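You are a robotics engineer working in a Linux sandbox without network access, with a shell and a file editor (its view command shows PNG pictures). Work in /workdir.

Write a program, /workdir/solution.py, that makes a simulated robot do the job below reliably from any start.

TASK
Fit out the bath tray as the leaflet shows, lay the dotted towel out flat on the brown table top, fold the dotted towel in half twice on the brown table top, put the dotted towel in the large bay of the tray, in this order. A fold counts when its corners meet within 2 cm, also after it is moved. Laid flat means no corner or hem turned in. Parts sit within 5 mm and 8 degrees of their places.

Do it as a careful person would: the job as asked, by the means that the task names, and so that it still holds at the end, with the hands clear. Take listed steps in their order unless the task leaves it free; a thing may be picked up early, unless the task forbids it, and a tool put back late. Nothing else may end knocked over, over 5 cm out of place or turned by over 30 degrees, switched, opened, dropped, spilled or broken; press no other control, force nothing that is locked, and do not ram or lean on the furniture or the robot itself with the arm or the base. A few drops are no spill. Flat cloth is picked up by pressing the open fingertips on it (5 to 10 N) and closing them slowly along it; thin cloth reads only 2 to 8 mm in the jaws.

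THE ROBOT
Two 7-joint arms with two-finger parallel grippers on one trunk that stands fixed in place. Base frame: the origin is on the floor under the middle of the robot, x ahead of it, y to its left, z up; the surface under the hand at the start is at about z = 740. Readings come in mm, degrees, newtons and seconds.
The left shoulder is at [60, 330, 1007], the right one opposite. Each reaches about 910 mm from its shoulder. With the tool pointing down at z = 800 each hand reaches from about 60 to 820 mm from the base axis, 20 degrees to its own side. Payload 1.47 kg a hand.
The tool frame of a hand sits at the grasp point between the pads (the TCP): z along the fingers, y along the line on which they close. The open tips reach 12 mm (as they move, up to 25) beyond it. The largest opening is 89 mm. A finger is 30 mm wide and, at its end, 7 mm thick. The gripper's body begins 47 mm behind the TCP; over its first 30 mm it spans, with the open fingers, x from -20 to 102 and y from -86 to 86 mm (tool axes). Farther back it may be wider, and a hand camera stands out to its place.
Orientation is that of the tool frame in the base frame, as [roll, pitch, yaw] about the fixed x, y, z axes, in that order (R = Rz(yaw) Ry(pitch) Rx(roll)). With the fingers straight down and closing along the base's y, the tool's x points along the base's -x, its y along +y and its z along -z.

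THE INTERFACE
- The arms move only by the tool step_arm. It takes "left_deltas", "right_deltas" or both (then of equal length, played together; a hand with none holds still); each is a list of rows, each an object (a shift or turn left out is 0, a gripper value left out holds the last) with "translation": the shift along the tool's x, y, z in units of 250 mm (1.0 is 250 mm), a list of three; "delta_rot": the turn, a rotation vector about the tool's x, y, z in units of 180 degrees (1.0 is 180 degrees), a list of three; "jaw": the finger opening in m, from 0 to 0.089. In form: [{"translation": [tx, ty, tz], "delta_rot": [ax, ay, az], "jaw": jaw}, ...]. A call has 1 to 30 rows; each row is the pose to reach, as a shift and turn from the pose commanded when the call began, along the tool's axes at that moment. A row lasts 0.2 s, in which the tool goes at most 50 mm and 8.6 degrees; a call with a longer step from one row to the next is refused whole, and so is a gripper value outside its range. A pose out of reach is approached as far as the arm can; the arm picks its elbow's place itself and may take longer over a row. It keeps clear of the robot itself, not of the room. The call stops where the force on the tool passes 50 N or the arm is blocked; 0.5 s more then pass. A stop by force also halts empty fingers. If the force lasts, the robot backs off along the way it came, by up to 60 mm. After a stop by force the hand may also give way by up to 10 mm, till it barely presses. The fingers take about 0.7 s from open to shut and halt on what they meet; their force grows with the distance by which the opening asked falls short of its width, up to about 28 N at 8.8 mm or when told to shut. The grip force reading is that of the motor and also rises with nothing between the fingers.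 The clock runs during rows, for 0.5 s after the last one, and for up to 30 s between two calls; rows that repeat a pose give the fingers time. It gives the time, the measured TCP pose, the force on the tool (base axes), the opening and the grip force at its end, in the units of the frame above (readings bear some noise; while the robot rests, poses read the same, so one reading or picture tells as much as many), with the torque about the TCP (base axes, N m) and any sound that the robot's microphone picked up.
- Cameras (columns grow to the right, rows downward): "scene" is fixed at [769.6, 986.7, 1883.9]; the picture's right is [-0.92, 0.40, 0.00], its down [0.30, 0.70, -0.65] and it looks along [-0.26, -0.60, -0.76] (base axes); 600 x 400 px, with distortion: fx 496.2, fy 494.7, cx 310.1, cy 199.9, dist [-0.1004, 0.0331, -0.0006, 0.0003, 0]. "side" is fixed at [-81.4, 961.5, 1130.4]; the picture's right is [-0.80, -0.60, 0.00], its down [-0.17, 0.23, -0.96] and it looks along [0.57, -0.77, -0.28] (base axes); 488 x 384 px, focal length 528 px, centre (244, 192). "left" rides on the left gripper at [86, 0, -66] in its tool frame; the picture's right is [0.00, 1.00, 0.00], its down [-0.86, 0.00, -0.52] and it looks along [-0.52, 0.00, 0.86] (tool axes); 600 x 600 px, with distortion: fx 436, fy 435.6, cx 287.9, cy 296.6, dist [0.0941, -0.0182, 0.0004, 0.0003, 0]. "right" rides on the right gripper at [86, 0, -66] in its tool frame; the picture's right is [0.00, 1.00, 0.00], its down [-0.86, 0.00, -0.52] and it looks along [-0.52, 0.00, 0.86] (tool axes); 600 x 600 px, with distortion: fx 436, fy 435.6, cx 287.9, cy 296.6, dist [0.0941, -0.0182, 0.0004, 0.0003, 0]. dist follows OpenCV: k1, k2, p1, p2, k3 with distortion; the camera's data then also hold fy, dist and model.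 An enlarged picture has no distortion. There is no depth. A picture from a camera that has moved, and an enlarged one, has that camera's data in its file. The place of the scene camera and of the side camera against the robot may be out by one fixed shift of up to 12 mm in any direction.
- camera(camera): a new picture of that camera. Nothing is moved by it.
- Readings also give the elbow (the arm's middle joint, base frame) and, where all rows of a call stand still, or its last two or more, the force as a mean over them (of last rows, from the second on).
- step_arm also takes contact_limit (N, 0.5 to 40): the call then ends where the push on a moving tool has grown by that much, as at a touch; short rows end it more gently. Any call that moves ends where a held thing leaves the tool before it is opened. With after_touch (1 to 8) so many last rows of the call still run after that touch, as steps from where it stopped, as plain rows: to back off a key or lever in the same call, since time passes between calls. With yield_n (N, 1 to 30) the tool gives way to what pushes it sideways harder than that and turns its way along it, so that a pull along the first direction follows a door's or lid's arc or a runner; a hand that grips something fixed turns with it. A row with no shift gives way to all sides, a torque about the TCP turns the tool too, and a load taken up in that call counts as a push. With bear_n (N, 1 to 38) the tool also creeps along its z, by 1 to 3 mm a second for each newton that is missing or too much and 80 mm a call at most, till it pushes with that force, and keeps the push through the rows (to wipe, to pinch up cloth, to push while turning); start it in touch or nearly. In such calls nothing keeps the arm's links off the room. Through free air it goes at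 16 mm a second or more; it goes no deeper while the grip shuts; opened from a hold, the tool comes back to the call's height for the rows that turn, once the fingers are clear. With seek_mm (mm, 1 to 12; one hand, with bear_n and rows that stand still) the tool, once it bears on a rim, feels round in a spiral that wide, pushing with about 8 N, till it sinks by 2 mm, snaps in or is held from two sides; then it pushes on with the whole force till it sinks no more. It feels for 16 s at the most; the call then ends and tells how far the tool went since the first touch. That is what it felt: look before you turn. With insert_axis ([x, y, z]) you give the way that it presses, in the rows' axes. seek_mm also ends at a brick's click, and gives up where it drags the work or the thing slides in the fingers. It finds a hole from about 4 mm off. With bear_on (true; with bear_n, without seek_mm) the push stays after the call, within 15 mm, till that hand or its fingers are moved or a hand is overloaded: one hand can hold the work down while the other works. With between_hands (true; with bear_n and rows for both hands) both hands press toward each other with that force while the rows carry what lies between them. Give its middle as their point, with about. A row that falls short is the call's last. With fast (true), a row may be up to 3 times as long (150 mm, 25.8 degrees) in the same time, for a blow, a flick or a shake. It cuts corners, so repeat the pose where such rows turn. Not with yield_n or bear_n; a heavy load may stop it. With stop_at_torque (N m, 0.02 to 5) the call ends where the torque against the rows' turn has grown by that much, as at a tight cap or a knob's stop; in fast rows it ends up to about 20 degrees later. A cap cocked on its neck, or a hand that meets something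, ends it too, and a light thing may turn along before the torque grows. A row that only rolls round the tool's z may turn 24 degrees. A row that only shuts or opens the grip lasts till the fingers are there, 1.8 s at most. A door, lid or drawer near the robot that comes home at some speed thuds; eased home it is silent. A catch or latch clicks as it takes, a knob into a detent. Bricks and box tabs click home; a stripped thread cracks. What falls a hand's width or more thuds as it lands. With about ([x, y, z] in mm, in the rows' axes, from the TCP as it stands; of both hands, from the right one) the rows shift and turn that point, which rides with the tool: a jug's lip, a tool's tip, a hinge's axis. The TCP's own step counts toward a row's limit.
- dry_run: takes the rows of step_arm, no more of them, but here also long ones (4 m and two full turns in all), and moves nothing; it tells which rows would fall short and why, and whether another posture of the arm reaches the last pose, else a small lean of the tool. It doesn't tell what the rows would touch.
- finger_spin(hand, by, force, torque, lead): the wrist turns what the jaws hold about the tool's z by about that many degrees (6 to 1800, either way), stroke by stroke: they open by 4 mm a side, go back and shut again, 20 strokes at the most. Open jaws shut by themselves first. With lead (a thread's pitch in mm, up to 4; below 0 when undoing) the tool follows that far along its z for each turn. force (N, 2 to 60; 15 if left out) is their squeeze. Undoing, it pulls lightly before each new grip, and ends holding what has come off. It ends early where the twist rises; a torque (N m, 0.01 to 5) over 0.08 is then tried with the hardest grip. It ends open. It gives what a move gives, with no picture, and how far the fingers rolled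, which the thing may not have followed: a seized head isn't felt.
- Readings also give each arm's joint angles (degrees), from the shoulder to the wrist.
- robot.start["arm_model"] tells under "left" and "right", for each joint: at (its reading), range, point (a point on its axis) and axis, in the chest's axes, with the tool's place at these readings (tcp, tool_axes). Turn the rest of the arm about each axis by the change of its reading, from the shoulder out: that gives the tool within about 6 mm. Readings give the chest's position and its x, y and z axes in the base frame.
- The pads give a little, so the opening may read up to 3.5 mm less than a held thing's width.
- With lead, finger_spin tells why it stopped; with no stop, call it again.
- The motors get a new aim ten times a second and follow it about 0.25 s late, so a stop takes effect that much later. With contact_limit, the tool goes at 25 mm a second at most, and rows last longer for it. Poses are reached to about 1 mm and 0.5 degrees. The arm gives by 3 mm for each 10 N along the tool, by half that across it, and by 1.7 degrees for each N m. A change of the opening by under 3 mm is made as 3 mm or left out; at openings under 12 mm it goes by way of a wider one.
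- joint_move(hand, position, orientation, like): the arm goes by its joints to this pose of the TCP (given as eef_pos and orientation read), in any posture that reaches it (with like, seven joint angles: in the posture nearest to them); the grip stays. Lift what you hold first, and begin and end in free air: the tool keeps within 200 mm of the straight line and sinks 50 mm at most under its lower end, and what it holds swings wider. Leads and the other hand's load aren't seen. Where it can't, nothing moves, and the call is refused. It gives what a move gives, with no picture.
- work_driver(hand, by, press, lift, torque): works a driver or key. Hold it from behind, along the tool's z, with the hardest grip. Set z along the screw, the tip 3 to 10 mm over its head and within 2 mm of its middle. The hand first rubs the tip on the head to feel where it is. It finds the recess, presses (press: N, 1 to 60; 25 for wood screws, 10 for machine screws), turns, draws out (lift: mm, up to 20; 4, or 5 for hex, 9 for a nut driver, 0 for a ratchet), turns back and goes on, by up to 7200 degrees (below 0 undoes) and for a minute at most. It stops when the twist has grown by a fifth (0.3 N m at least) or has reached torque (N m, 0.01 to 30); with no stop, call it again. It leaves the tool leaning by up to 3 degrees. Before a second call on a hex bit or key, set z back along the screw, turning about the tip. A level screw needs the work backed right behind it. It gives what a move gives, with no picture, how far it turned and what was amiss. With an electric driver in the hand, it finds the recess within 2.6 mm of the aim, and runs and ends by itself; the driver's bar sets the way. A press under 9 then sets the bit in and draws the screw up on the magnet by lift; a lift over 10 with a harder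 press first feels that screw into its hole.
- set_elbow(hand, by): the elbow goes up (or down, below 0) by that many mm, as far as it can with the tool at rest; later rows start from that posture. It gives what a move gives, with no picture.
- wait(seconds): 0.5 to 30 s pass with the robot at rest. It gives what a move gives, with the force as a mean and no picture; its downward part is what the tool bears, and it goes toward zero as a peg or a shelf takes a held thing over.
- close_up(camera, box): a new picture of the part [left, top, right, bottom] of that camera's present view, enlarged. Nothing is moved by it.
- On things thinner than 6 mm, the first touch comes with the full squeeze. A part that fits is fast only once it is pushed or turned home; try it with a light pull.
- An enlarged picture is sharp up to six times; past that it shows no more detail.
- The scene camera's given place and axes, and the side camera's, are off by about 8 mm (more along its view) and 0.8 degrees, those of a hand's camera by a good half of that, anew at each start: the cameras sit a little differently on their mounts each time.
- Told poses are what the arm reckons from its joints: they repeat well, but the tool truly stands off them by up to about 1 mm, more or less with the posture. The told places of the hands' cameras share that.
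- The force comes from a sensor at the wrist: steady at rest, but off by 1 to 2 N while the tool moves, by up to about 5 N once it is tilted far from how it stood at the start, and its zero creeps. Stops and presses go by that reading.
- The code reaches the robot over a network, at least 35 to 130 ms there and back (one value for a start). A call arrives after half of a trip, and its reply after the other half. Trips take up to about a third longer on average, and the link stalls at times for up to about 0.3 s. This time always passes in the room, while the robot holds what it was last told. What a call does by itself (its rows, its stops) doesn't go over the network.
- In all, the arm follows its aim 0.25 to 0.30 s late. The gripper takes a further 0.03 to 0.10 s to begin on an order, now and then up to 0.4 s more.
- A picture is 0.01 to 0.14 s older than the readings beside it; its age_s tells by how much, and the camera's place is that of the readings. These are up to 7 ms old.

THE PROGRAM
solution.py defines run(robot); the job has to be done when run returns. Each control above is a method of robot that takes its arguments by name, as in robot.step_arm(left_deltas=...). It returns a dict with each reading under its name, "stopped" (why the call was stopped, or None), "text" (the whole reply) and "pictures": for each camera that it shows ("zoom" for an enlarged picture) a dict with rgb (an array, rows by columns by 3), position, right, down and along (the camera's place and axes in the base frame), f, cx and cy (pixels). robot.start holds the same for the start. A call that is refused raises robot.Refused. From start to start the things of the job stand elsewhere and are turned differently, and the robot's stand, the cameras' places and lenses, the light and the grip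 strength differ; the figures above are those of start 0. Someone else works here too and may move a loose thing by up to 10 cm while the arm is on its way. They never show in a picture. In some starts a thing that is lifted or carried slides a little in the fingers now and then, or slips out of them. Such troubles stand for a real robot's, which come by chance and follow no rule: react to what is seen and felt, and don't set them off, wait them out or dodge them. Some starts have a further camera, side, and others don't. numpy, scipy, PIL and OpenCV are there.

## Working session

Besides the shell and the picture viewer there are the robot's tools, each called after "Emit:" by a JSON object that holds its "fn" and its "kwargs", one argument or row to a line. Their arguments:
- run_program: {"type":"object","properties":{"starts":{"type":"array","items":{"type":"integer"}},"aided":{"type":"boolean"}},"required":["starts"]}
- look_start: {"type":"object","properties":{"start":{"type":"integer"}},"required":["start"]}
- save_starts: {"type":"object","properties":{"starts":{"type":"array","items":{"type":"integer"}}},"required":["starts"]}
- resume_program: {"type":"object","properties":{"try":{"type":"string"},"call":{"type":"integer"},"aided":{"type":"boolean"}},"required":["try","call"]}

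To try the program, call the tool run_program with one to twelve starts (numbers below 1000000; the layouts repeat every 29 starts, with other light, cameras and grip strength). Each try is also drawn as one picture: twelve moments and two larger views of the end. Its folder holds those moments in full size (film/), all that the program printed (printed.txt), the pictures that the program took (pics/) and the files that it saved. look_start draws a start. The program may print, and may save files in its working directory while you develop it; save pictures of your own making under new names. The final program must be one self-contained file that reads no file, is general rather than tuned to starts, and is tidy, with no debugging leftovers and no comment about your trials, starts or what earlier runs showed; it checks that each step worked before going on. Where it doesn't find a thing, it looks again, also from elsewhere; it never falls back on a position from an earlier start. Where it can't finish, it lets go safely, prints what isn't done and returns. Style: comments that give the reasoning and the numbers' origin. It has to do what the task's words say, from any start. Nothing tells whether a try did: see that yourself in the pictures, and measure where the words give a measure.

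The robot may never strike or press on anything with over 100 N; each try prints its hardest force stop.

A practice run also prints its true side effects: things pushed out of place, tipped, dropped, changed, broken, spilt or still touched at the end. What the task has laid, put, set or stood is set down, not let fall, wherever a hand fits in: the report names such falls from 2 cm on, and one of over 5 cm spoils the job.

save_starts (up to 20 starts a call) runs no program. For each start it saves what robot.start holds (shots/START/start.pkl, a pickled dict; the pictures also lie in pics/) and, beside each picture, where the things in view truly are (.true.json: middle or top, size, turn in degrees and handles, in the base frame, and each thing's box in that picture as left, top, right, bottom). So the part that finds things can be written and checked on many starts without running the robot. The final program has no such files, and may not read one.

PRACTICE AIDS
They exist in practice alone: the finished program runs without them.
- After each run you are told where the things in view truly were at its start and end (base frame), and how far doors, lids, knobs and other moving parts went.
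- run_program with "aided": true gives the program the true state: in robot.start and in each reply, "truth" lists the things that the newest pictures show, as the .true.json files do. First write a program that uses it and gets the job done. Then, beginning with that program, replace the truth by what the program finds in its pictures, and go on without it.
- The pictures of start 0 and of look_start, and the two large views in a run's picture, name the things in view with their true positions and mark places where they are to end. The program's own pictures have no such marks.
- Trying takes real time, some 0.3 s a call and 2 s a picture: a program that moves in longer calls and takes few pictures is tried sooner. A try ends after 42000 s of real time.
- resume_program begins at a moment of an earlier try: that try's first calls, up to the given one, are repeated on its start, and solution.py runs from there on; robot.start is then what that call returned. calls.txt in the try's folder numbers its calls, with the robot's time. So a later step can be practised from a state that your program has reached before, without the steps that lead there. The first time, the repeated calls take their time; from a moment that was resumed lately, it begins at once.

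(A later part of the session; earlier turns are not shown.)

```bash
cd /workdir && cat src/g_cloth.py && cat src/z_run.py && cat exp/g1.py exp/b2.py exp/r5.py
```

```text
# ---------------------------------------------------------------------------------------------
# Reading the towel
#
# Its dots stand in 30 rows parallel to the short hems, 13.7 apart both ways, every other row set
# off by half. Places on the cloth are (along the long hem, along the short hem) from a corner.
# A fold cuts through dots and a hem never does, which tells a corner from a mere point.
# ---------------------------------------------------------------------------------------------

LONG, SHORT = 410.0, 320.0
HALF_PITCH = 6.83
GLARE = 1.5             # by how much the white cloth's outline seems to lie outside its hem


class CornerPattern:
    """The dots round a corner; the row along its short hem is a full one or an offset one."""

    def __init__(self, offset):
        steps = grid(range(-3, 10, 2), range(10))
        steps = steps[((steps[:, 0] // 2 + steps[:, 1] + offset) % 2 == 1) & (steps.sum(1) < 11)]
        dots = HALF_PITCH * steps[np.argsort(steps.max(1) + steps.sum(1) / 2)]
        self.dots = dots[dots.min(1) > 0]
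        self.left_out = dots[(dots[:, 0] > 0) & (dots[:, 1] == 0)][:2]  # the hem would cut them
        self.beyond = dots[(dots[:, 0] < 0) & (dots[:, 1] > 0)][:5]

    def carry(self, found, places):
        """Where places on the cloth lie, going by the nearest of the dots found so far."""
        known = np.c_[self.dots[:found.shape[1]], np.ones(found.shape[1])]
        shares = []
        for place in places:
            weights = np.exp(-norm(known[:, :2] - place) / 9)
            shares.append([*place, 1] @ np.linalg.pinv(known * weights[:, None]) * weights)
        return np.array(shares) @ found

    def hems(self, found):
        """What a millimetre along either hem comes to on the table."""
        known = self.dots[:found.shape[1]]
        return np.linalg.pinv(known - known.mean(0)) @ found


class Tip:
    """A place to take the towel by. A true corner has `hems`: its long and its short one's way."""

    def __init__(self, place, inward, hems=None, score=1.0, free=1.0):
        self.place, self.inward, self.hems = place, unit(inward), hems
        self.score = score      # how surely it is a corner
        self.free = free        # the share of bare table round it
        self.missing = 0.0      # by how much the cloth falls short of it
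        self.is_sideways = abs(self.inward[1]) > 0.9

    def bite(self, depth):
        return self.place + depth * self.inward

    def moved(self, shift):
        return Tip(self.place + shift, self.inward)


class Cloth:
    """The towel as one view shows it."""

    def __init__(self, view, centre, radius, z=TABLE + 3, covers=()):
        self.plan = plan = Plan(view, centre[:2] - radius, centre[:2] + radius, z, 0.6, covers)
        dots = dots_of(plan).astype(np.uint8)
        self.dots = plan.low + cv2.connectedComponentsWithStats(dots)[3][1:] * plan.step
        near = plan.seen & (cv2.distanceTransform(1 - dots, cv2.DIST_L2, 3) * plan.step < 13)
        red, blue = np.moveaxis(plan.tones[..., :2] + plan.tones[..., 2:], -1, 0)
        brightest = cv2.dilate(blur(blue, 1), disc(6 / plan.step))
        # The tray's floor can be as bright as the cloth, but is as warm in colour as the table;
        # white comes out about 0.4 cooler, and the dots more still.
        cool = near * blur(blue - red, 1)
        self.white = (cool > 0.18) & (blue > np.maximum(brightest - 0.5, 0.3))
        self.mask = self.white | (cool > 0.45)
        solid = cv2.morphologyEx(self.mask.astype(np.uint8), cv2.MORPH_CLOSE, disc(3))
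        contours, _ = cv2.findContours(cv2.morphologyEx(solid, cv2.MORPH_OPEN, disc(3)),
                                       cv2.RETR_EXTERNAL, cv2.CHAIN_APPROX_NONE)
        contour = max(contours, key=cv2.contourArea, default=np.zeros((1, 1, 2), np.int32))
        self.area = cv2.contourArea(contour) * plan.step ** 2
        self.outline = plan.low + contour[:, 0] * plan.step
        inner_sight = cv2.erode(plan.seen.astype(np.uint8), disc(5), borderValue=0)
        self.cut = self.share(inner_sight, self.outline[None])[0] < 0.5

    def share(self, mask, points):
        return sample(mask.astype(np.float32), (points - self.plan.low) / self.plan.step)

    def match(self, pattern):
        """Try every three neighbouring dots as the first three of a corner.

        The pattern has to go on from them inward, and to end at both hems with a white margin.
        """
        tree = cKDTree(self.dots)
        near = tree.query(self.dots, 7)[1]
        found = np.vstack([self.dots[near[:, [0, *pair]]]
                           for pair in itertools.permutations(range(1, 7), 2)])
        fit, weights = 0, 1 / pattern.dots[3:].sum(1)
        for place, weight in zip(pattern.dots[3:], weights / weights.sum()):
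            guess = pattern.carry(found, [place])
            miss, index = tree.query(guess)
            found = np.hstack([found, np.where(miss[..., None] < 4.5, self.dots[index], guess)])
            fit = fit + weight * np.clip(1.4 - miss[:, 0] / 4, 0, 1)

        def beside_hems(mask, inset, line):
            return np.minimum(*[self.share(mask, pattern.carry(found, places)).mean(1)
                                for places in (grid([inset], line), grid(line, [inset]))])

        margin = beside_hems(self.white, 2.0, np.arange(3, 46, 2))
        free = beside_hems(self.plan.seen & ~self.mask, -5, np.arange(0, 30, 2))
        left_out = self.share(self.white, pattern.carry(found, pattern.left_out + [0, 2])).mean(1)
        goes_on = (tree.query(pattern.carry(found, pattern.beyond))[0] < 3).mean(1)
        hems = pattern.hems(found[:, :7])
        most, least = np.linalg.svd(hems, compute_uv=False).T
        regular = np.clip(2 * least - 0.6, 0, 1) * np.clip(4.6 - 3 * most, 0, 1)
        scores = fit * regular * margin * (0.5 + 0.5 * left_out) * np.minimum(1.2 - goes_on, 1)
        places = pattern.carry(found, [(0, 0)])[:, 0]
        return [Tip(places[k], hems[k].sum(0), unit(hems[k]), scores[k], free[k])
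                for k in np.flatnonzero(scores > 0.62)]

    def corners(self):
        """The true corners that lie open, on the table or on other cloth; the surest first."""
        corners = []
        if len(self.dots) > 12:
            matches = self.match(CornerPattern(0)) + self.match(CornerPattern(1))
            for corner in sorted(matches, key=lambda corner: -corner.score - corner.free):
                if all(norm(corner.place - other.place) > 20 for other in corners):
                    corners.append(corner)
        return corners

    def tips(self):
        """Corners that can be taken alone, then the outline's other sharp points."""
        tips = [corner for corner in self.corners() if corner.free > 0.8]
        arms = unit([np.roll(self.outline, way * 42, 0) - self.outline for way in (1, -1)])
        inward = unit(arms.sum(0))
        convex = self.share(self.mask, (self.outline + 8 * inward)[None])[0] > 0.5
        whole = ~(self.cut | np.roll(self.cut, 20) | np.roll(self.cut, -20))
        sharpness = np.where(convex & whole, (arms[0] * arms[1]).sum(1), -1)
        for k in np.argsort(-sharpness)[:np.sum(sharpness > -0.75)]:
            if all(norm(self.outline[k] - other.place) > 30 for other in tips):
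                tips.append(Tip(self.outline[k], inward[k], score=0.2 + 0.2 * sharpness[k]))
        return tips

    def box(self):
        """The corners of the least rectangle round it: near right, near left, far right, far left."""
        points = cv2.boxPoints(cv2.minAreaRect(self.outline.astype(np.float32))).astype(float)
        return np.array([max(points, key=lambda point: point @ way) for way in grid((-1, 1), (-1, 1))])

    def frame(self):
        """The same four as the hems give them, whatever has become of the corners themselves.

        Each is where the two sides' lines cross, fitted over 90 mm beside what is missing.
        """
        box, frame = self.box(), []
        for k, corner in enumerate(box):
            axes = unit(box[[k ^ 1, k ^ 2]] - corner)
            local, fits = (self.outline - corner) @ axes.T, []
            start = np.clip(1.5 * norm(local).min() + 8, 30, 90)
            for along, across in (local.T, local.T[::-1]):
                side = (abs(along - start - 45) < 45) & (across < 0.5 * along + 10)
                fits.append(np.polyfit(along[side], across[side], 1) if side.sum() > 30 else (0, 30))
            (slope_a, offset_a), (slope_b, offset_b) = fits
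            crossing = np.linalg.solve([[-slope_a, 1], [1, -slope_b]], [offset_a, offset_b])
            frame.append(Tip(corner + (crossing + GLARE) @ axes, axes.sum(0)))
            frame[k].missing = norm(self.outline - frame[k].place).min()
        return frame

    def stray(self, corner):
        """How far the outline's corner is from where it was; nothing if it is out of sight.

        Its very tip may stand up and so seem displaced, so the hems next to it have the last word.
        """
        axes = toward(angle_of(corner.inward) + np.array([-45, 45]))
        local = (self.outline[~self.cut] - corner.place) @ axes.T
        local = local[norm(local) < 100]
        point = min(local, key=sum, default=np.full(2, 99))
        if norm(point) > 58:
            return np.zeros(2)
        beside = local - point
        sides = (abs(beside[:, ::-1] - 26) < 14) & (abs(beside) < 10)
        return (point + [np.median(across[side]) if side.sum() > 12 else 0
                         for across, side in zip(beside.T, sides.T)]) @ axes

    def onto_side(self, tip, nearest):
        """The tip, moved along y onto the side hem as that runs for 60 mm from x = nearest on."""
        local = self.outline[~self.cut] - tip.place
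        ahead, aside = local[(abs(local + tip.place - [nearest + 30, tip.place[1]]) < (30, 40)).all(1)].T
        if len(ahead) < 40 or np.ptp(ahead) < 25:
            raise Trouble('the towel has moved')
        slope = np.clip(np.polyfit(ahead, aside, 1)[0], -0.15, 0.15)
        return tip.moved([0, np.median(aside - slope * ahead) + GLARE * np.sign(tip.inward[1])])

    def is_at(self, place):
        return self.share(self.mask | ~self.plan.seen, (place + grid(*[(-8, 0, 8)] * 2))[None]).mean() > 0.3

    def sides(self):
        """The lengths of the frame's right, left, near and far side."""
        places = np.array([corner.place for corner in self.frame()])
        return norm(places[[0, 1, 0, 2]] - places[[2, 3, 1, 3]])

    def measures(self, depth, width):
        """Tells if it is about that deep (along x) and wide."""
        return abs(self.sides() - np.repeat((depth, width), 2)).max() < 30


def run(robot):
    cell = Cell(robot)
    for _ in range(3):
        try:
            cell.survey()
            break
        except TROUBLES as trouble:
            print(f'Trying again: {trouble}.')
    else:
        print('Not done: the table could not be surveyed, so nothing was touched.')
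        return
    for shape in Fitter(cell).fit_out():
        print(f'Not done: the {shape.name} is not in its place.')
    if not Folder(cell).run():
        print('Not done: the towel does not lie folded in the large bay.')


# ---- hooks for plan G
def _corners(): return np.array(true('dotted towel')['own_corners']).astype(int)
def _who(): return [f.name for f in _tb.extract_stack()]
def _peek(self, tag, hand=None):
    self.cell.look(hand or 'right'); print('PEEK', tag, _corners(), {h: fingertips(self.cell.pose(h)).round().astype(int) for h in self.holds})
    if PICS: pk(self.cell, f'{_D["n"]}{tag}')
_carry = Folder.carry
def carry(self, ways, step=30):
    long = len(list(ways.values())[0]) > 3 and {'fold', 'fold_again', 'stow'} & set(_who())
    if long: _peek(self, 'held')
    if long and PICS > 1 and 'stow' not in _who():
        for k in range(len(ways['right'])):
            _carry(self, {h: w[k:k + 1] for h, w in ways.items()}, step); _peek(self, 'way')
        return
    _carry(self, ways, step)
    if step == 20: _peek(self, 'laid')
Folder.carry = carry
_withdraw = Folder.withdraw
def withdraw(self, outwards):
    _withdraw(self, outwards); _peek(self, 'let')
Folder.withdraw = withdraw
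_stray = Cloth.stray
def stray(self, corner):
    s = _stray(self, corner); print('  stray', s, 'mate', corner.place + s, _corners()); return s
Cloth.stray = stray
_side = Cloth.onto_side
def onto_side(self, tip, nearest):
    s = _side(self, tip, nearest); print('  side', s.place, s.place - tip.place, _corners()); return s
Cloth.onto_side = onto_side
_overview = Folder.overview
def overview(self, height=520, *a):
    cloth = _overview(self, height, *a)
    if height < 500: print('  tops', [c for c in cloth.corners() if c.score > 0.7])
    return cloth
Folder.overview = overview
Folder.probe = lambda self, tag: _peek(self, tag)
PICS = 0
LIMIT, PICS = 5600, 0
def run(robot):
    cell, f = resumed(robot, RUN)
    step = getattr(f, FIRST)
    for _ in range(8):
        step = step()
        if step is None or step in (f.spread, f.unfold): break
RUN, FIRST, PICS, ZOOM = '038', 'smooth', 1, 260
```

```bash
cd /workdir && cat tools/dh.py && python3 tools/dh.py 047_start292 | head -90
```

```text
#!/usr/bin/env python3
"""dh.py RUN [from to]: compact digest of the towel phase"""
import sys,re,ast,numpy as np
L=open(f'/workdir/runs/{sys.argv[1]}/log.txt').read().split('\n'); a,b=(int(k) for k in (sys.argv[2:4] or (0,9999)))
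V=0; on=False; out=[]; line=''
def C(l):
    m=re.search(r'(\[\[-?\d+,-?\d+,\d+\],.*?\]\])',l); return np.array(ast.literal_eval(m.group(1))) if m else None
def cs(c): return '|'.join(f'{p[0]},{p[1]}'+(f'^{p[2]-740}' if abs(p[2]-743)>6 else '') for p in c)
for l in L:
    m=re.match(r'\[(\d+) \d+s (\d+)r\] +(.*)',l)
    if not m: continue
    n,t,s=int(m.group(1)),m.group(2),m.group(3)
    if s.startswith('ROOM'): on=True; line=s
    if not on or not a<=n<=b: continue
    if s.startswith('TOP'):
        out.append(line); g=re.search(r'view(\d+) area ([\d.]+)',s); ar=float(g.group(2))
        line=f'[{n}] v{g.group(1)} {ar:.2f} '+(cs(C(s))+' '+re.search(r'sides (\S+ blunt \S+)',s).group(1).replace('blunt ','') if ar>.85 or V else '')
    elif re.match(r'> (spread|smooth)',s): V=0
    elif re.match(r'> (fold_again|stow|inspect)',s): V=1; line+=' >'+s.split()[1]
    elif re.match(r'> (fold|iron|draw_out|lay_open|unfold|swivel|slide)( |$)',s): line+=' >'+s.split()[1]
    elif s.startswith('> take_by'): line+=' >faces'+''.join(re.findall(r' l(\d+)',s))
    elif s.startswith('> take ') : line+=' >take'+''.join(re.findall(r'<(C|p)',s))
    elif s.startswith('STRETCHED'): line+=' S'+s.split()[1].split('.')[0]
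    elif s.startswith('Trying'): line+=' !!'+s[14:70]
    elif 'passed its limit' in s: line+=' !!F'+re.search(r'at (\d+) N',s).group(1)
    elif s.startswith('stray'): line+=' stray'+s.split()[1]
    elif s.startswith('PEEK held'): line+=' held '+cs(C(s))
    elif s.startswith('side') and V and 'side' not in line: line+=' side '+cs(C(s))
    V=globals().get('V',0)
print('\n'.join(out+[line]))
ROOM [539.8,73.5] [24.0,180.3]
[243] v53 0.24  >takepp S439 >lay_open
[268] v56 0.63  >takeC !!the towel slipped out. >draw_out
[293] v58 0.47  >takepC S385
[325] v61 0.72 
[328] v62 0.72  >takeCp S337
[359] v65 1.01 241,485|538,460^21|540,68|250,81 [308,319,415,402] [9,2,2,11] >iron >iron
[371] v66 1.01 237,480|552,468^12|536,62|249,78 [311,322,408,410] [7,2,2,1] >fold >faces45 >slide !!the left hand fell short.
[391] v69 1.01 164,469^-11|478,509^13|535,105|249,74 [308,323,411,413] [3,7,2,1] >fold >faces45 >slide !!the left hand fell short.
[408] v71 1.01 165,471^-9|478,509^13|535,105|249,74 [304,321,413,411] [1,6,5,1] >fold >faces45 >slide !!the left hand fell short. >unfold
[425] v73 0.99 165,475^-10|479,510^13|533,107|246,77 [282,320,413,412] [5,18,1,1] >takep >draw_out
[440] v75 0.36  >takepC S353
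[472] v79 0.39 
[475] v80 0.39  >takepC S395
[505] v83 0.69 
[508] v84 0.68  >takepC S348
[540] v88 1.00 536,459^11|231,404|297,2|560,70^20 [312,322,408,409] [5,6,22,0] >iron
[547] v89 1.02 535,459^11|231,404|297,2|588,57^22 [317,321,409,411] [5,6,5,0] >fold >faces45 >slide !!the left hand fell short.
[568] v92 1.02 482,518^10|180,462^-11|240,59|534,116^22 [317,318,413,411] [4,7,5,0] >fold >faces45 >slide !!the left hand fell short.
[585] v94 1.02 479,521^10|178,464^-13|238,62|532,118^22 [319,315,413,411] [4,4,6,0] >fold >faces45 >slide !!the left hand fell short. >unfold
[602] v96 0.99 480,522^10|179,469^-12|234,66|529,120^22 [285,314,413,417] [4,10,3,1] >takep >draw_out
[617] v98 0.34  >takeCp !!the towel has moved.
[638] v101 0.34  >takepp !!the towel has moved.
[660] v104 0.34  >takepp S249 >lay_open
[692] v108 0.42  >takeCp S203 >draw_out >unfold
[722] v111 0.33  >takep >draw_out
[739] v113 0.30  >takepp S396
[769] v116 0.45 
[772] v117 0.45  >takepp S393
[804] v121 0.41 
[806] v122 0.41  >takepp S349
[835] v125 0.93 512,456|274,436|233,46|518,76 [320,280,410,387] [2,15,19,7] >iron >iron
[846] v126 0.93 512,456|273,437|232,46|529,72^19 [322,277,411,385] [1,13,13,8] >iron >iron
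[858] v127 0.93 505,452|274,438|232,46|527,72^20 [321,275,411,388] [1,13,13,1] >takepp S366
[886] v130 0.91 242,496|516,463^18|503,87^27|266,103 [284,298,412,408] [16,1,3,3] >iron
[895] v131 0.91 242,496|516,463^18|503,87^27|266,104 [282,298,409,407] [14,1,3,4] >iron
[904] v132 0.91 242,496|516,463^18|503,87^27|267,105 [281,297,408,408] [13,1,2,3] >takepp S346
[929] v135 1.01 535,466|228,451|235,43|530,84 [320,322,413,404] [4,8,19,5] >iron >iron
[940] v136 1.02 521,484|211,467|222,59|521,96 [319,324,415,410] [4,7,15,4] >iron
[947] v137 1.02 521,484|211,467|222,59|524,91^21 [319,323,415,408] [4,7,11,4] >takepp S349
[974] v140 1.00 223,489|525,462^12|532,79|222,80 [315,325,414,396] [6,4,3,11] >iron >unfold
[980] v141 0.99 223,489|531,470^16|532,79|222,80 [309,308,415,396] [4,3,1,0] >takep >draw_out
[998] v143 0.40  >takep >draw_out
[1015] v145 0.49  >takepC S367
[1044] v148 0.80 
[1047] v149 0.80  >takepC !!F52 S364
```

```bash
cd /workdir && for s in 277 293 274; do echo "== $s"; python3 tools/dh.py 047_start$s | cut -c1-330 | head -32; done
```

```text
== 277
ROOM [566.9,63.0] [0.0,220.3]
[192] v44 0.23  >takeCp S153 >draw_out
[228] v47 0.44  >takeCp S343
[260] v50 1.02 568,463|245,458|250,47|563,71^14 [324,320,411,410] [1,2,12,1] >iron
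[268] v51 1.02 568,463|245,458|251,47|571,64^16 [330,319,411,408] [1,2,6,0] >fold >faces3545 >slide held 536,461|225,442^16|232,55^10|524,56^16 stray[15.8,-4.0] stray[11.0,1.4] >fold_again
[299] v61 0.52 275,470|284,467|299,67|282,62 [159,160,407,418] [1,1,1,1] >faces45 >slide side 285,476|293,471|220,78^-7|225,70^-16 !!F50 !!the move was stopped: stopped in row 14 (right hand): th >fold_again
[320] v63 0.52 285,476|293,471|219,79^-7|224,73^-16 [158,159,409,416] [8,1,1,1] >faces45 >slide !!the towel has moved. >fold_again
[337] v65 0.52 285,476|293,471|222,78^-6|227,71^-14 [156,160,409,414] [8,1,2,1] >faces45 >slide !!the towel has moved. >unfold
[354] v67 0.52 285,476|293,471|224,77^-5|229,71^-13 [158,161,412,416] [8,1,2,2] >takep >draw_out
[369] v69 0.46  >takepp S379
[399] v72 0.63 
[401] v73 0.63  >takepp S374
[434] v77 0.62 
[436] v78 0.62  >takeCC S283 >lay_open
[459] v81 0.49  >takeC S440 >lay_open
[473] v83 0.45  >takep S258 >lay_open
[491] v85 0.55  >takeCp S301 >lay_open
[519] v88 0.49  >takep S373
[544] v91 0.51 
[546] v92 0.51  >takeCp S308 >lay_open
[574] v96 0.55  >takeCp S334
[603] v100 0.75 
[605] v101 0.75  >takeCp S350
[637] v105 1.00 280,49|549,77^18|564,446|247,419^14 [307,320,399,417] [6,1,34,3] >iron
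[645] v106 1.00 280,49|573,55^22|564,446|247,419^14 [316,320,399,409] [5,0,13,3] >iron
[653] v107 1.01 287,41|571,55^33|571,439|254,410^14 [318,320,397,407] [4,1,19,3] >faces3545 >slide !!the towel was not caught at the edge of the table.
[681] v110 1.02 247,35|549,79^26|535,468|229,427^14 [319,318,415,409] [1,7,13,3] >faces3545 >slide !!the towel was not caught at the edge of the table. >unfold
[708] v113 0.98 235,52^-27|517,70^26|534,460|224,439 [307,314,411,407] [7,7,9,3] >takep >draw_out
[723] v115 0.32  >takep >draw_out
[739] v117 0.39  >takepp S346
[772] v121 0.54 
[774] v122 0.54  >takepp S308 >lay_open
== 293
ROOM [664.8,-2.6] [0.0,205.5]
[664] v152 0.21  >takepp S439 >lay_open !!there is no room to lay the towel. >draw_out
[694] v155 0.46  >takepC S352 !!there is no room to lay the towel.
[729] v158 0.55  >takeCp S347 !!there is no room to lay the towel. >unfold
[763] v162 0.87 608,461|356,469|320,68^-15|606,91^16 [302,270,407,379] [2,9,23,8] >takep >draw_out
[778] v164 0.46  >takep >draw_out
[791] v166 0.40  >takepp S375 !!there is no room to lay the towel. >draw_out
[819] v169 0.49  >takepp S412 >lay_open !!there is no room to lay the towel. >draw_out
[847] v172 0.39  >takepp S366 !!there is no room to lay the towel. >draw_out >unfold
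[880] v175 0.40  >takep !!the hands cannot take the towel where it lies. >unfold
[887] v176 0.40  >takep !!the hands cannot take the towel where it lies. >unfold
[894] v177 0.40  >takep !!the hands cannot take the towel where it lies.
[901] v178 0.40  >takepp S365 !!there is no room to lay the towel. >draw_out
[933] v181 0.35  >takepp S322 !!there is no room to lay the towel. >draw_out
[966] v184 0.42  >takepp S388 !!there is no room to lay the towel. >unfold
[1002] v188 0.38  >takep >draw_out
[1016] v190 0.28  >takepp !!the towel has moved.
[1036] v193 0.29  >takepp S404 >lay_open !!there is no room to lay the towel. >draw_out
[1069] v196 0.29  >takepp S376 !!there is no room to lay the towel. >draw_out >unfold
[1099] v199 0.35  >takep >draw_out
[1114] v201 0.37  >takepp S364 !!there is no room to lay the towel. >draw_out
[1146] v204 0.29  >takepp S363 !!there is no room to lay the towel.
[1179] v207 0.57  >takep >draw_out
[1192] v209 0.59  >takepC S372 !!there is no room to lay the towel. >unfold
[1224] v213 0.94 625,481|323,416|385,22|655,105^12 [282,316,411,386] [1,17,1,4] >takep >draw_out
[1239] v215 0.34  >takepp
== 274
ROOM [731.9,-66.2] [18.0,240.6] !!there is no clear way for the right hand. !!there is no clear way for the right hand. !!there is no clear way for the right hand. >unfold !!there is no clear way for the right hand. >unfold !!there is no clear way for the right hand. >unfold !!there is no clear way for the right hand. !!there is
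```

```bash
cd /workdir && cat src/f_parts.py
```

```text
# ---------------------------------------------------------------------------------------------
# Fitting out the tray
# ---------------------------------------------------------------------------------------------

# The leaflet's steps in its order: the part, what it goes into, where its middle then is in
# that thing's axes, and how deep it goes in.
LEAFLET_STEPS = ((STAND, TRAY, (47.1, 108, 10), 36),
                 (GREEN, STAND, (-HOLE_PITCH, 0, 20), 50),
                 (PLAIN, STAND, (0, 0, 20), 50),
                 (ORANGE, STAND, (HOLE_PITCH, 0, 20), 50),
                 (DISH, TRAY, (-78.4, 108, 10), 36),
                 (SOAP, DISH, (0, 0, 30), 8))

# How far below a part's top the fingertips go. It leaves some 22 mm of pad for a part that
# slides; the price is that the part sinks the last 2 to 10 mm into its seat by itself.
GRIP_DEPTH = {STAND: 23, DISH: 23, SOAP: 21, GREEN: 48, PLAIN: 48, ORANGE: 48}
HELD = (1, 1, 4, 0.3, 1.5, 0.5)         # how far a part may be from where the jaws took it


def carried(hand, grasp, part, goal):
    """The pose at which a part, taken with this grasp, stands at the goal."""
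    spin = goal.axes @ part.axes.T
    place = goal.centre + spin @ (grasp[:3] - part.centre)
    return in_range(hand, pose_from(place, spin @ tool_axes(grasp), 0))


def settled(axes):
    """These axes, levelled so that the side that is lowest lies flat."""
    top = max([*axes.T, *-axes.T], key=lambda axis: axis[2])
    return Rotation.align_vectors([UP], [top])[0].as_matrix() @ axes


def width_in_jaws(part, pose):
    return part.shape.size[abs(tool_axes(pose)[:, 1] @ part.axes).argmax()]


def backed_off(pose, distance):
    return shifted(pose, -distance * tool_axes(pose)[:, 2])


def hover_over(grasp):
    """Above the grasp, with the open fingertips higher than any part."""
    pose = backed_off(grasp, 45)
    return lifted_to(pose, max(pose[2], TABLE + 135))


class Fitter:
    """Puts the six parts into the tray.

    Only the right hand reaches the tray and mostly only the left one the parts, so the left
    hand sets each part down where the right one can take it.
    """

    def __init__(self, cell):
        self.cell = cell
        self.doubted = set()    # the parts that were once looked at anew for being unsure

    # Planning ----------------------------------------------------------------------------------

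    def awkwardness(self, hand, pose, part, points):
        """A cost for having the open hand round a part at this pose; infinite if it cannot be."""
        if not (reachable(hand, pose) and reachable(hand, shifted(hover_over(pose), 50 * UP))):
            return np.inf
        opening = width_in_jaws(part, pose) + 14
        gap = min(clearance(pose, opening, points), clearance(hover_over(pose), OPEN, points),
                  clearance(pose, opening, self.cell.leaflet, floor=False) - 10)
        on_cloth = clearance(pose, opening, self.cell.heap) < 3
        return np.inf if gap < 2 else (3 * max(14 - gap, 0) + 25 * on_cloth
                                       + 0.08 * abs(wrist_roll(hand, pose)))

    def grasps(self, hand, part, may_lean):
        """Costs and poses for taking an upright part, cheapest first."""
        shape = part.shape
        points = self.cell.obstacles(shape)
        spins = np.arange(0, 360, 90 if shape is SOAP and may_lean else shape.period or 15)
        pitches = range(-48, 49, 12) if may_lean else [0]
        rolls = range(-40, 41, 8) if may_lean and shape.period else [0]
        offsets = (0, 24, -24) if shape is STAND else [0]
        skews = (0, 20, -20) if may_lean and shape is SOAP else [0]     # the jaws turn it square
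        found = []
        for spin, pitch, roll, offset, skew in grid(spins, pitches, rolls, offsets, skews):
            axes = part.axes @ turn(UP * (spin + skew)) @ turn([roll, 0, 0])
            axes = axes @ tool_axes([0, 0, 0, 0, pitch, 0])
            pad = part.world([offset, 0, shape.size[2] / 2 - GRIP_DEPTH[shape] + 6])
            if shape in (STAND, DISH) and may_lean:
                pad[2] -= 8         # room to spare on the table, for the higher of two tilted pads
            pose = in_range(hand, pose_from(pad, axes, 0))
            width = width_in_jaws(part, pose)
            pose = backed_off(pose, tip_length(width) - 6)
            lowest = hand_parts(pose, width)[0][:, 2].min() - part.skin[:, 2].min()
            pose[2] += max(3 - lowest, 0)
            cost = self.awkwardness(hand, pose, part, points)
            if cost < np.inf and lowest > -6:
                cost += np.abs([pitch, roll, offset, skew]) @ [1, 2, 0.5, 3] + width - shape.size[1]
                found.append((cost, pose))
        return sorted(found, key=lambda pair: pair[0])[:12]

    def cheapest(self, hand, grasps, part, goals, points):
        """The best pair of a grasp and one of these goals, or None."""
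        best = (np.inf, None)
        for (cost, grasp), goal in itertools.product(grasps, goals):
            if cost < best[0]:
                cost += self.awkwardness(hand, carried(hand, grasp, part, goal), goal, points)
                best = min(best, (cost, (grasp, goal)), key=lambda pair: pair[0])
        return best[1]

    def plan_fitting(self, part, seat, base):
        goals = [seat.moved(0, UP * spin) for spin in range(0, 360, part.shape.period or 15)]
        points = self.cell.obstacles(part.shape, base, TRAY)
        return self.cheapest('right', self.grasps('right', part, False)[:4], part, goals, points)

    def free_places(self, shape, rest, *hands):
        """Ways to put a part on bare table within reach of these hands, roomiest first."""
        cell = self.cell
        points = np.vstack([cell.obstacles(shape), cell.heap])
        tree = cKDTree(points[:, :2])
        spots = grid(np.arange(max(cell.table_edge + 45, 300), 720, 15), np.arange(-240, 600, 15))
        for hand in hands:
            spots = spots[norm(spots - shoulder(hand)[:2]) < 670]
        room = np.minimum(tree.query(spots)[0], spots[:, 0] - cell.table_edge + 10)
        merit = np.minimum(room, 115) - 0.04 * norm(spots - cell.things[TRAY].centre[:2])
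        for spot in spots[np.argsort(-merit)[:60]]:
            for yaw in sorted(range(-150, 181, 30), key=abs):
                place = Thing.on_table(shape, spot, turn(UP * yaw) @ rest)
                outline = place.skin[:, :2]
                if tree.query(outline)[0].min() > 14 and outline[:, 0].min() > cell.table_edge + 15:
                    yield place

    def plan_hand_over(self, part, seat, base):
        points = self.cell.obstacles(part.shape)
        for hand in SIDE:
            grasps = self.grasps(hand, part, True)
            for place in self.free_places(part.shape, UPRIGHT, hand, 'right') if grasps else ():
                plan = self.cheapest(hand, grasps, part, [place], points)
                if plan and self.plan_fitting(place, seat, base):
                    return hand, *plan
        raise Trouble(f'no hand can take the {part.shape.name} where it stands')

    def tippings(self, part, pitches=(45, 55, 35)):
        """Hands and grasps that give a fallen part a quarter turn, and how it then rests.

        It is turned about the line of the jaws, so where that cannot right it at once, it is
        first stood on end. The fingers come aslant, between its present top and the next one;
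        from more nearly above they can only take it elsewhere.
        """
        shape = part.shape
        points = self.cell.obstacles(shape)
        rests = [settled(turn(quarter * axis) @ part.axes) for quarter in (90, -90)
                 for axis, size in zip(part.axes.T, shape.size) if abs(axis[2]) < 0.5 and size < 70]
        rests = ([rest for rest in rests if rest[2, 2] > 0.9]
                 or [rest for rest in rests if abs(rest[2, 0]) > 0.9])
        inset = np.maximum(shape.size / 2 - GRIP_DEPTH[shape] + 10, 0)
        for spin, pitch, rest, hand in itertools.product((0, 180), pitches, rests, SIDE):
            next_top, tipped = part.axes @ rest[2], pitch > 30
            pad = part.world((part.axes[2] + tipped * rest[2]) * inset)
            pose = in_range(hand, [*pad, angle_of(next_top) + spin, *-pitch * next_top[:2]])
            pose = backed_off(pose, tip_length(width_in_jaws(part, pose)) - 2)
            after = Thing.on_table(shape, part.centre, rest if tipped else settled(part.axes))
            if (self.awkwardness(hand, pose, part, points) < np.inf
                    and clearance(carried(hand, pose, part, after), OPEN, SHOULDERS) > 2):
                yield hand, pose, after.axes

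    def plan_tipping(self, part):
        points = np.vstack([self.cell.obstacles(part.shape), self.cell.heap])
        for hand, grasp, rest in [*self.tippings(part), *self.tippings(part, (0, 25, -25, -45))]:
            for place in self.free_places(part.shape, rest, hand):
                if (self.cheapest(hand, [(0, grasp)], part, [place], points)
                        and (place.is_upright or any(self.tippings(place)))):
                    return hand, grasp, place
        raise Trouble(f'no hand can stand the {part.shape.name} up where it lies')

    # Handling ----------------------------------------------------------------------------------

    def forget(self, shape, why):
        self.cell.lost[shape] = self.cell.things.pop(shape).centre
        return Trouble(why)

    def pick(self, hand, part, grasp):
        """Look once more from just above, then take the part and lift it."""
        cell, shape = self.cell, part.shape
        cell.park(OTHER[hand])
        cell.travel(hand, hover_over(grasp), OPEN)
        if not cell.recheck(cell.look(hand), shape):
            raise self.forget(shape, f'the {shape.name} is no longer where it was')
        seen = cell.things[shape]
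        if norm(seen.skin - part.skin).max() > 12:
            raise Trouble(f'the {shape.name} has moved')
        grasp, width = carried(hand, grasp, part, seen), width_in_jaws(part, grasp)
        points = np.vstack([cell.obstacles(shape), cell.heap])
        spare = next((gap for gap in (30, 22) if clearance(grasp, width + gap, points) > 4), 14)
        cell.grip(min(width + spare, OPEN), hand)
        cell.move({hand: backed_off(grasp, GRIP_DEPTH[shape] + 18)})
        if cell.glide({hand: grasp}, step=5, contact_limit=8):
            raise self.forget(shape, f'the fingers met something on their way to the {shape.name}')
        # So close up a part may go unrecognised. The jaws tell if a bottle is gone, but not if
        # a long part has been shifted along them.
        if not cell.recheck(cell.look(hand), shape) and shape.period and shape not in self.doubted:
            self.doubted.add(shape)
            raise Trouble(f'the {shape.name} does not show between the fingers')
        if norm(cell.things[shape].centre - seen.centre) > 8:
            raise Trouble(f'the {shape.name} has moved between the fingers')
        cell.things[shape] = seen
        cell.grip(0, hand)
        if not -5 < cell.opening(hand) - width < 9:
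            raise self.forget(shape, f'the jaws did not close on the {shape.name}')
        self.note_grip(hand, cell.things.pop(shape))
        cell.move({hand: shifted(cell.pose(hand), 22 * UP)})

    def note_grip(self, hand, part):
        """The jaws centre a part between them, and square a flat-sided one to themselves."""
        axes = self.cell.axes(hand)
        if part.period:
            across = part.axes[:, abs(axes[:, 1] @ part.axes).argmax()]
            part = part.moved(0, UP * wrap(angle_of(axes[:, 1]) - angle_of(across), 180))
        centre = (part.centre - self.cell.place(hand)) @ axes
        if abs(axes[2, 1]) < 0.05:
            centre[1] = 0
        self.cell.loads[hand] = Thing(part.shape, centre, axes.T @ part.axes)

    def lower(self, hand, put, step):
        """Lower the load toward `put` till it bears; gives how far above `put` it stopped.

        A stop acts a good row late, and each millimetre too far presses with 3 N.
        """
        heights = np.arange(0, self.cell.place(hand)[2] - put[2] - step / 2, step)[::-1]
        path = [shifted(put, height * UP) for height in heights]
        self.cell.play({hand: path}, [None] * len(path), contact_limit=5)
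        return self.cell.place(hand)[2] - put[2]

    def let_go(self, hand, part):
        """Open a little, rise along the fingers, and note where the part should now be."""
        cell = self.cell
        if cell.opening(hand) < 8:
            raise Trouble(f'the {part.shape.name} slipped out')
        cell.grip(min(cell.opening(hand) + 16, OPEN), hand)
        del cell.loads[hand]
        cell.things[part.shape] = part
        pose = cell.pose(hand)
        cell.move({hand: [backed_off(pose, 45), hover_over(pose)]}, step=25)

    def set_down(self, hand, place):
        cell = self.cell
        put = carried(hand, cell.pose(hand), cell.load_at(hand, cell.pose(hand)), place)
        cell.travel(hand, shifted(put, 22 * UP))
        self.lower(hand, shifted(put, -2 * UP), 2.5)
        self.let_go(hand, place)

    def sight_seat(self, seat, base):
        """Measure the seat and the held part in one picture, so that the camera's error cancels.

        The picture is taken from over the large bay, as the part would hide its seat. Only the
        stand can be measured in the jaws: the other parts are glossy and mirror the tray.
        """
        cell = self.cell
        holder = cell.things[base]
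        put = carried('right', cell.pose('right'), cell.load_at('right', cell.pose('right')), seat)
        aside = cell.things[TRAY].axes @ [-10, -65, seat.sunk + 30]
        cell.travel('right', off_the_stops('right', shifted(put, aside)))
        view, part = cell.look('right'), cell.load_at('right', cell.pose('right'))
        if part.shape is STAND:
            slid = best_of(confirm(view, part.moved(-slide * UP), 2, freedom=HELD)
                           for slide in (0, 4, 8, 12, 16))
            part = slid if is_sure(slid, 1.5) else part
        seen = confirm(view, holder, 3, cell.covers(base), STILL, 0.1)
        if not is_sure(seen):
            raise Trouble(f'the {base.name} is no longer where it was')
        return part, seat.riding(holder, seen)

    def insert(self, seat, base):
        """Put the right hand's part into its seat, which leaves under 1 mm of play a side."""
        cell = self.cell
        part, seat = self.sight_seat(seat, base)
        put = carried('right', cell.pose('right'), part, seat)
        mouth = put[2] + seat.sunk
        tips_clear = cell.things[base].skin[:, 2].max() + tip_length(cell.opening('right')) + 1
        put = lifted_to(put, max(put[2] - 1, tips_clear))
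        cell.move({'right': lifted_to(put, mouth + 18)})
        # A part that has slid in the jaws reaches the bottom early, by 12 mm at the most.
        deep_enough = min(12, mouth - put[2] - 2)
        if self.lower('right', put, 2.5) > deep_enough:
            cell.call('step_arm', right_deltas=[{}] * 3, bear_n=4, seek_mm=4)
            if self.lower('right', put, 2.5) > 12:
                raise Trouble(f'the {part.shape.name} does not go in')
        self.let_go('right', seat)

    # The steps ---------------------------------------------------------------------------------

    def seat(self, shape, base, place, depth):
        holder = self.cell.things[base]
        return Thing(shape, holder.world(place), holder.axes, depth)

    def is_seated(self, step):
        """Judge from slanting views, in which a part that sits high or askew seems shifted."""
        cell, (shape, base) = self.cell, step[:2]
        for heading in (165, 115):
            view = cell.view_tray(heading)
            seat = cell.things[shape] = self.seat(*step)
            part = confirm(view, seat, 10, cell.covers(shape), least=0.4)
            # What it sits in has some play of its own, and may have been nudged.
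            holder = confirm(view, cell.things[base], 8, cell.covers(base), least=0.2)
            seats = [seat] + [seat.riding(cell.things[base], holder)] * bool(is_sure(holder))
            if is_sure(part, 0.7) and any(norm(part.centre - each.centre) < 4.5 for each in seats):
                return True
        cell.lost[shape] = cell.things.pop(shape).centre
        return False

    def advance(self, step):
        """Do the next thing for this step's part; tells if it is now in its seat."""
        cell, (shape, base) = self.cell, step[:2]
        if shape not in cell.things:
            # It may have slipped out of the jaws right into its seat.
            if norm(cell.lost.get(shape, 0) - self.seat(*step).centre) < 99 and self.is_seated(step):
                return True
            cell.find(shape)
        part, seat = cell.things[shape], self.seat(*step)
        plan = part.is_upright and self.plan_fitting(part, seat, base)
        if plan:
            self.pick('right', part, plan[0])
            self.insert(plan[1], base)
            return self.is_seated(step)
        hand, grasp, spot = (self.plan_hand_over(part, seat, base) if part.is_upright
                             else self.plan_tipping(part))
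        self.pick(hand, part, grasp)
        self.set_down(hand, spot)
        return False

    def put_aside(self, hand):
        """Set the hand's load down on the side that is now lowest."""
        pose = self.cell.pose(hand)
        part = self.cell.load_at(hand, pose)
        points = self.cell.obstacles()
        for place in self.free_places(part.shape, settled(part.axes), hand):
            if self.cheapest(hand, [(0, pose)], part, [place], points):
                return self.set_down(hand, place)
        raise Trouble(f'there is no room to set the {part.shape.name} down')

    def recover(self):
        """Empty the hands and lift them clear."""
        cell = self.cell
        for hand in SIDE:
            if hand in cell.loads:
                cell.grip(0, hand)
                if cell.opening(hand) > 8:
                    self.put_aside(hand)
                else:
                    cell.lost[cell.loads.pop(hand).shape] = cell.place(hand)
            if cell.place(hand)[2] < TABLE + 130:
                cell.grip(min(cell.opening(hand) + 14, OPEN), hand)
                cell.glide({hand: hover_over(cell.pose(hand))})

    def fit(self, step):
        troubled = False
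        for _ in range(10):
            try:
                if troubled:
                    self.recover()
                    self.cell.view_tray()
                troubled = False
                if self.advance(step):
                    return True
            except TROUBLES as trouble:
                print(f'Trying again: {trouble}.')
                troubled = True
        with contextlib.suppress(*TROUBLES):
            self.recover()
        return False

    def fit_out(self):
        """Follow the leaflet's steps; gives the parts that could not be fitted."""
        left_out = []
        for step in LEAFLET_STEPS:
            if step[1] in left_out or not self.fit(step):
                left_out.append(step[0])
        return left_out
```

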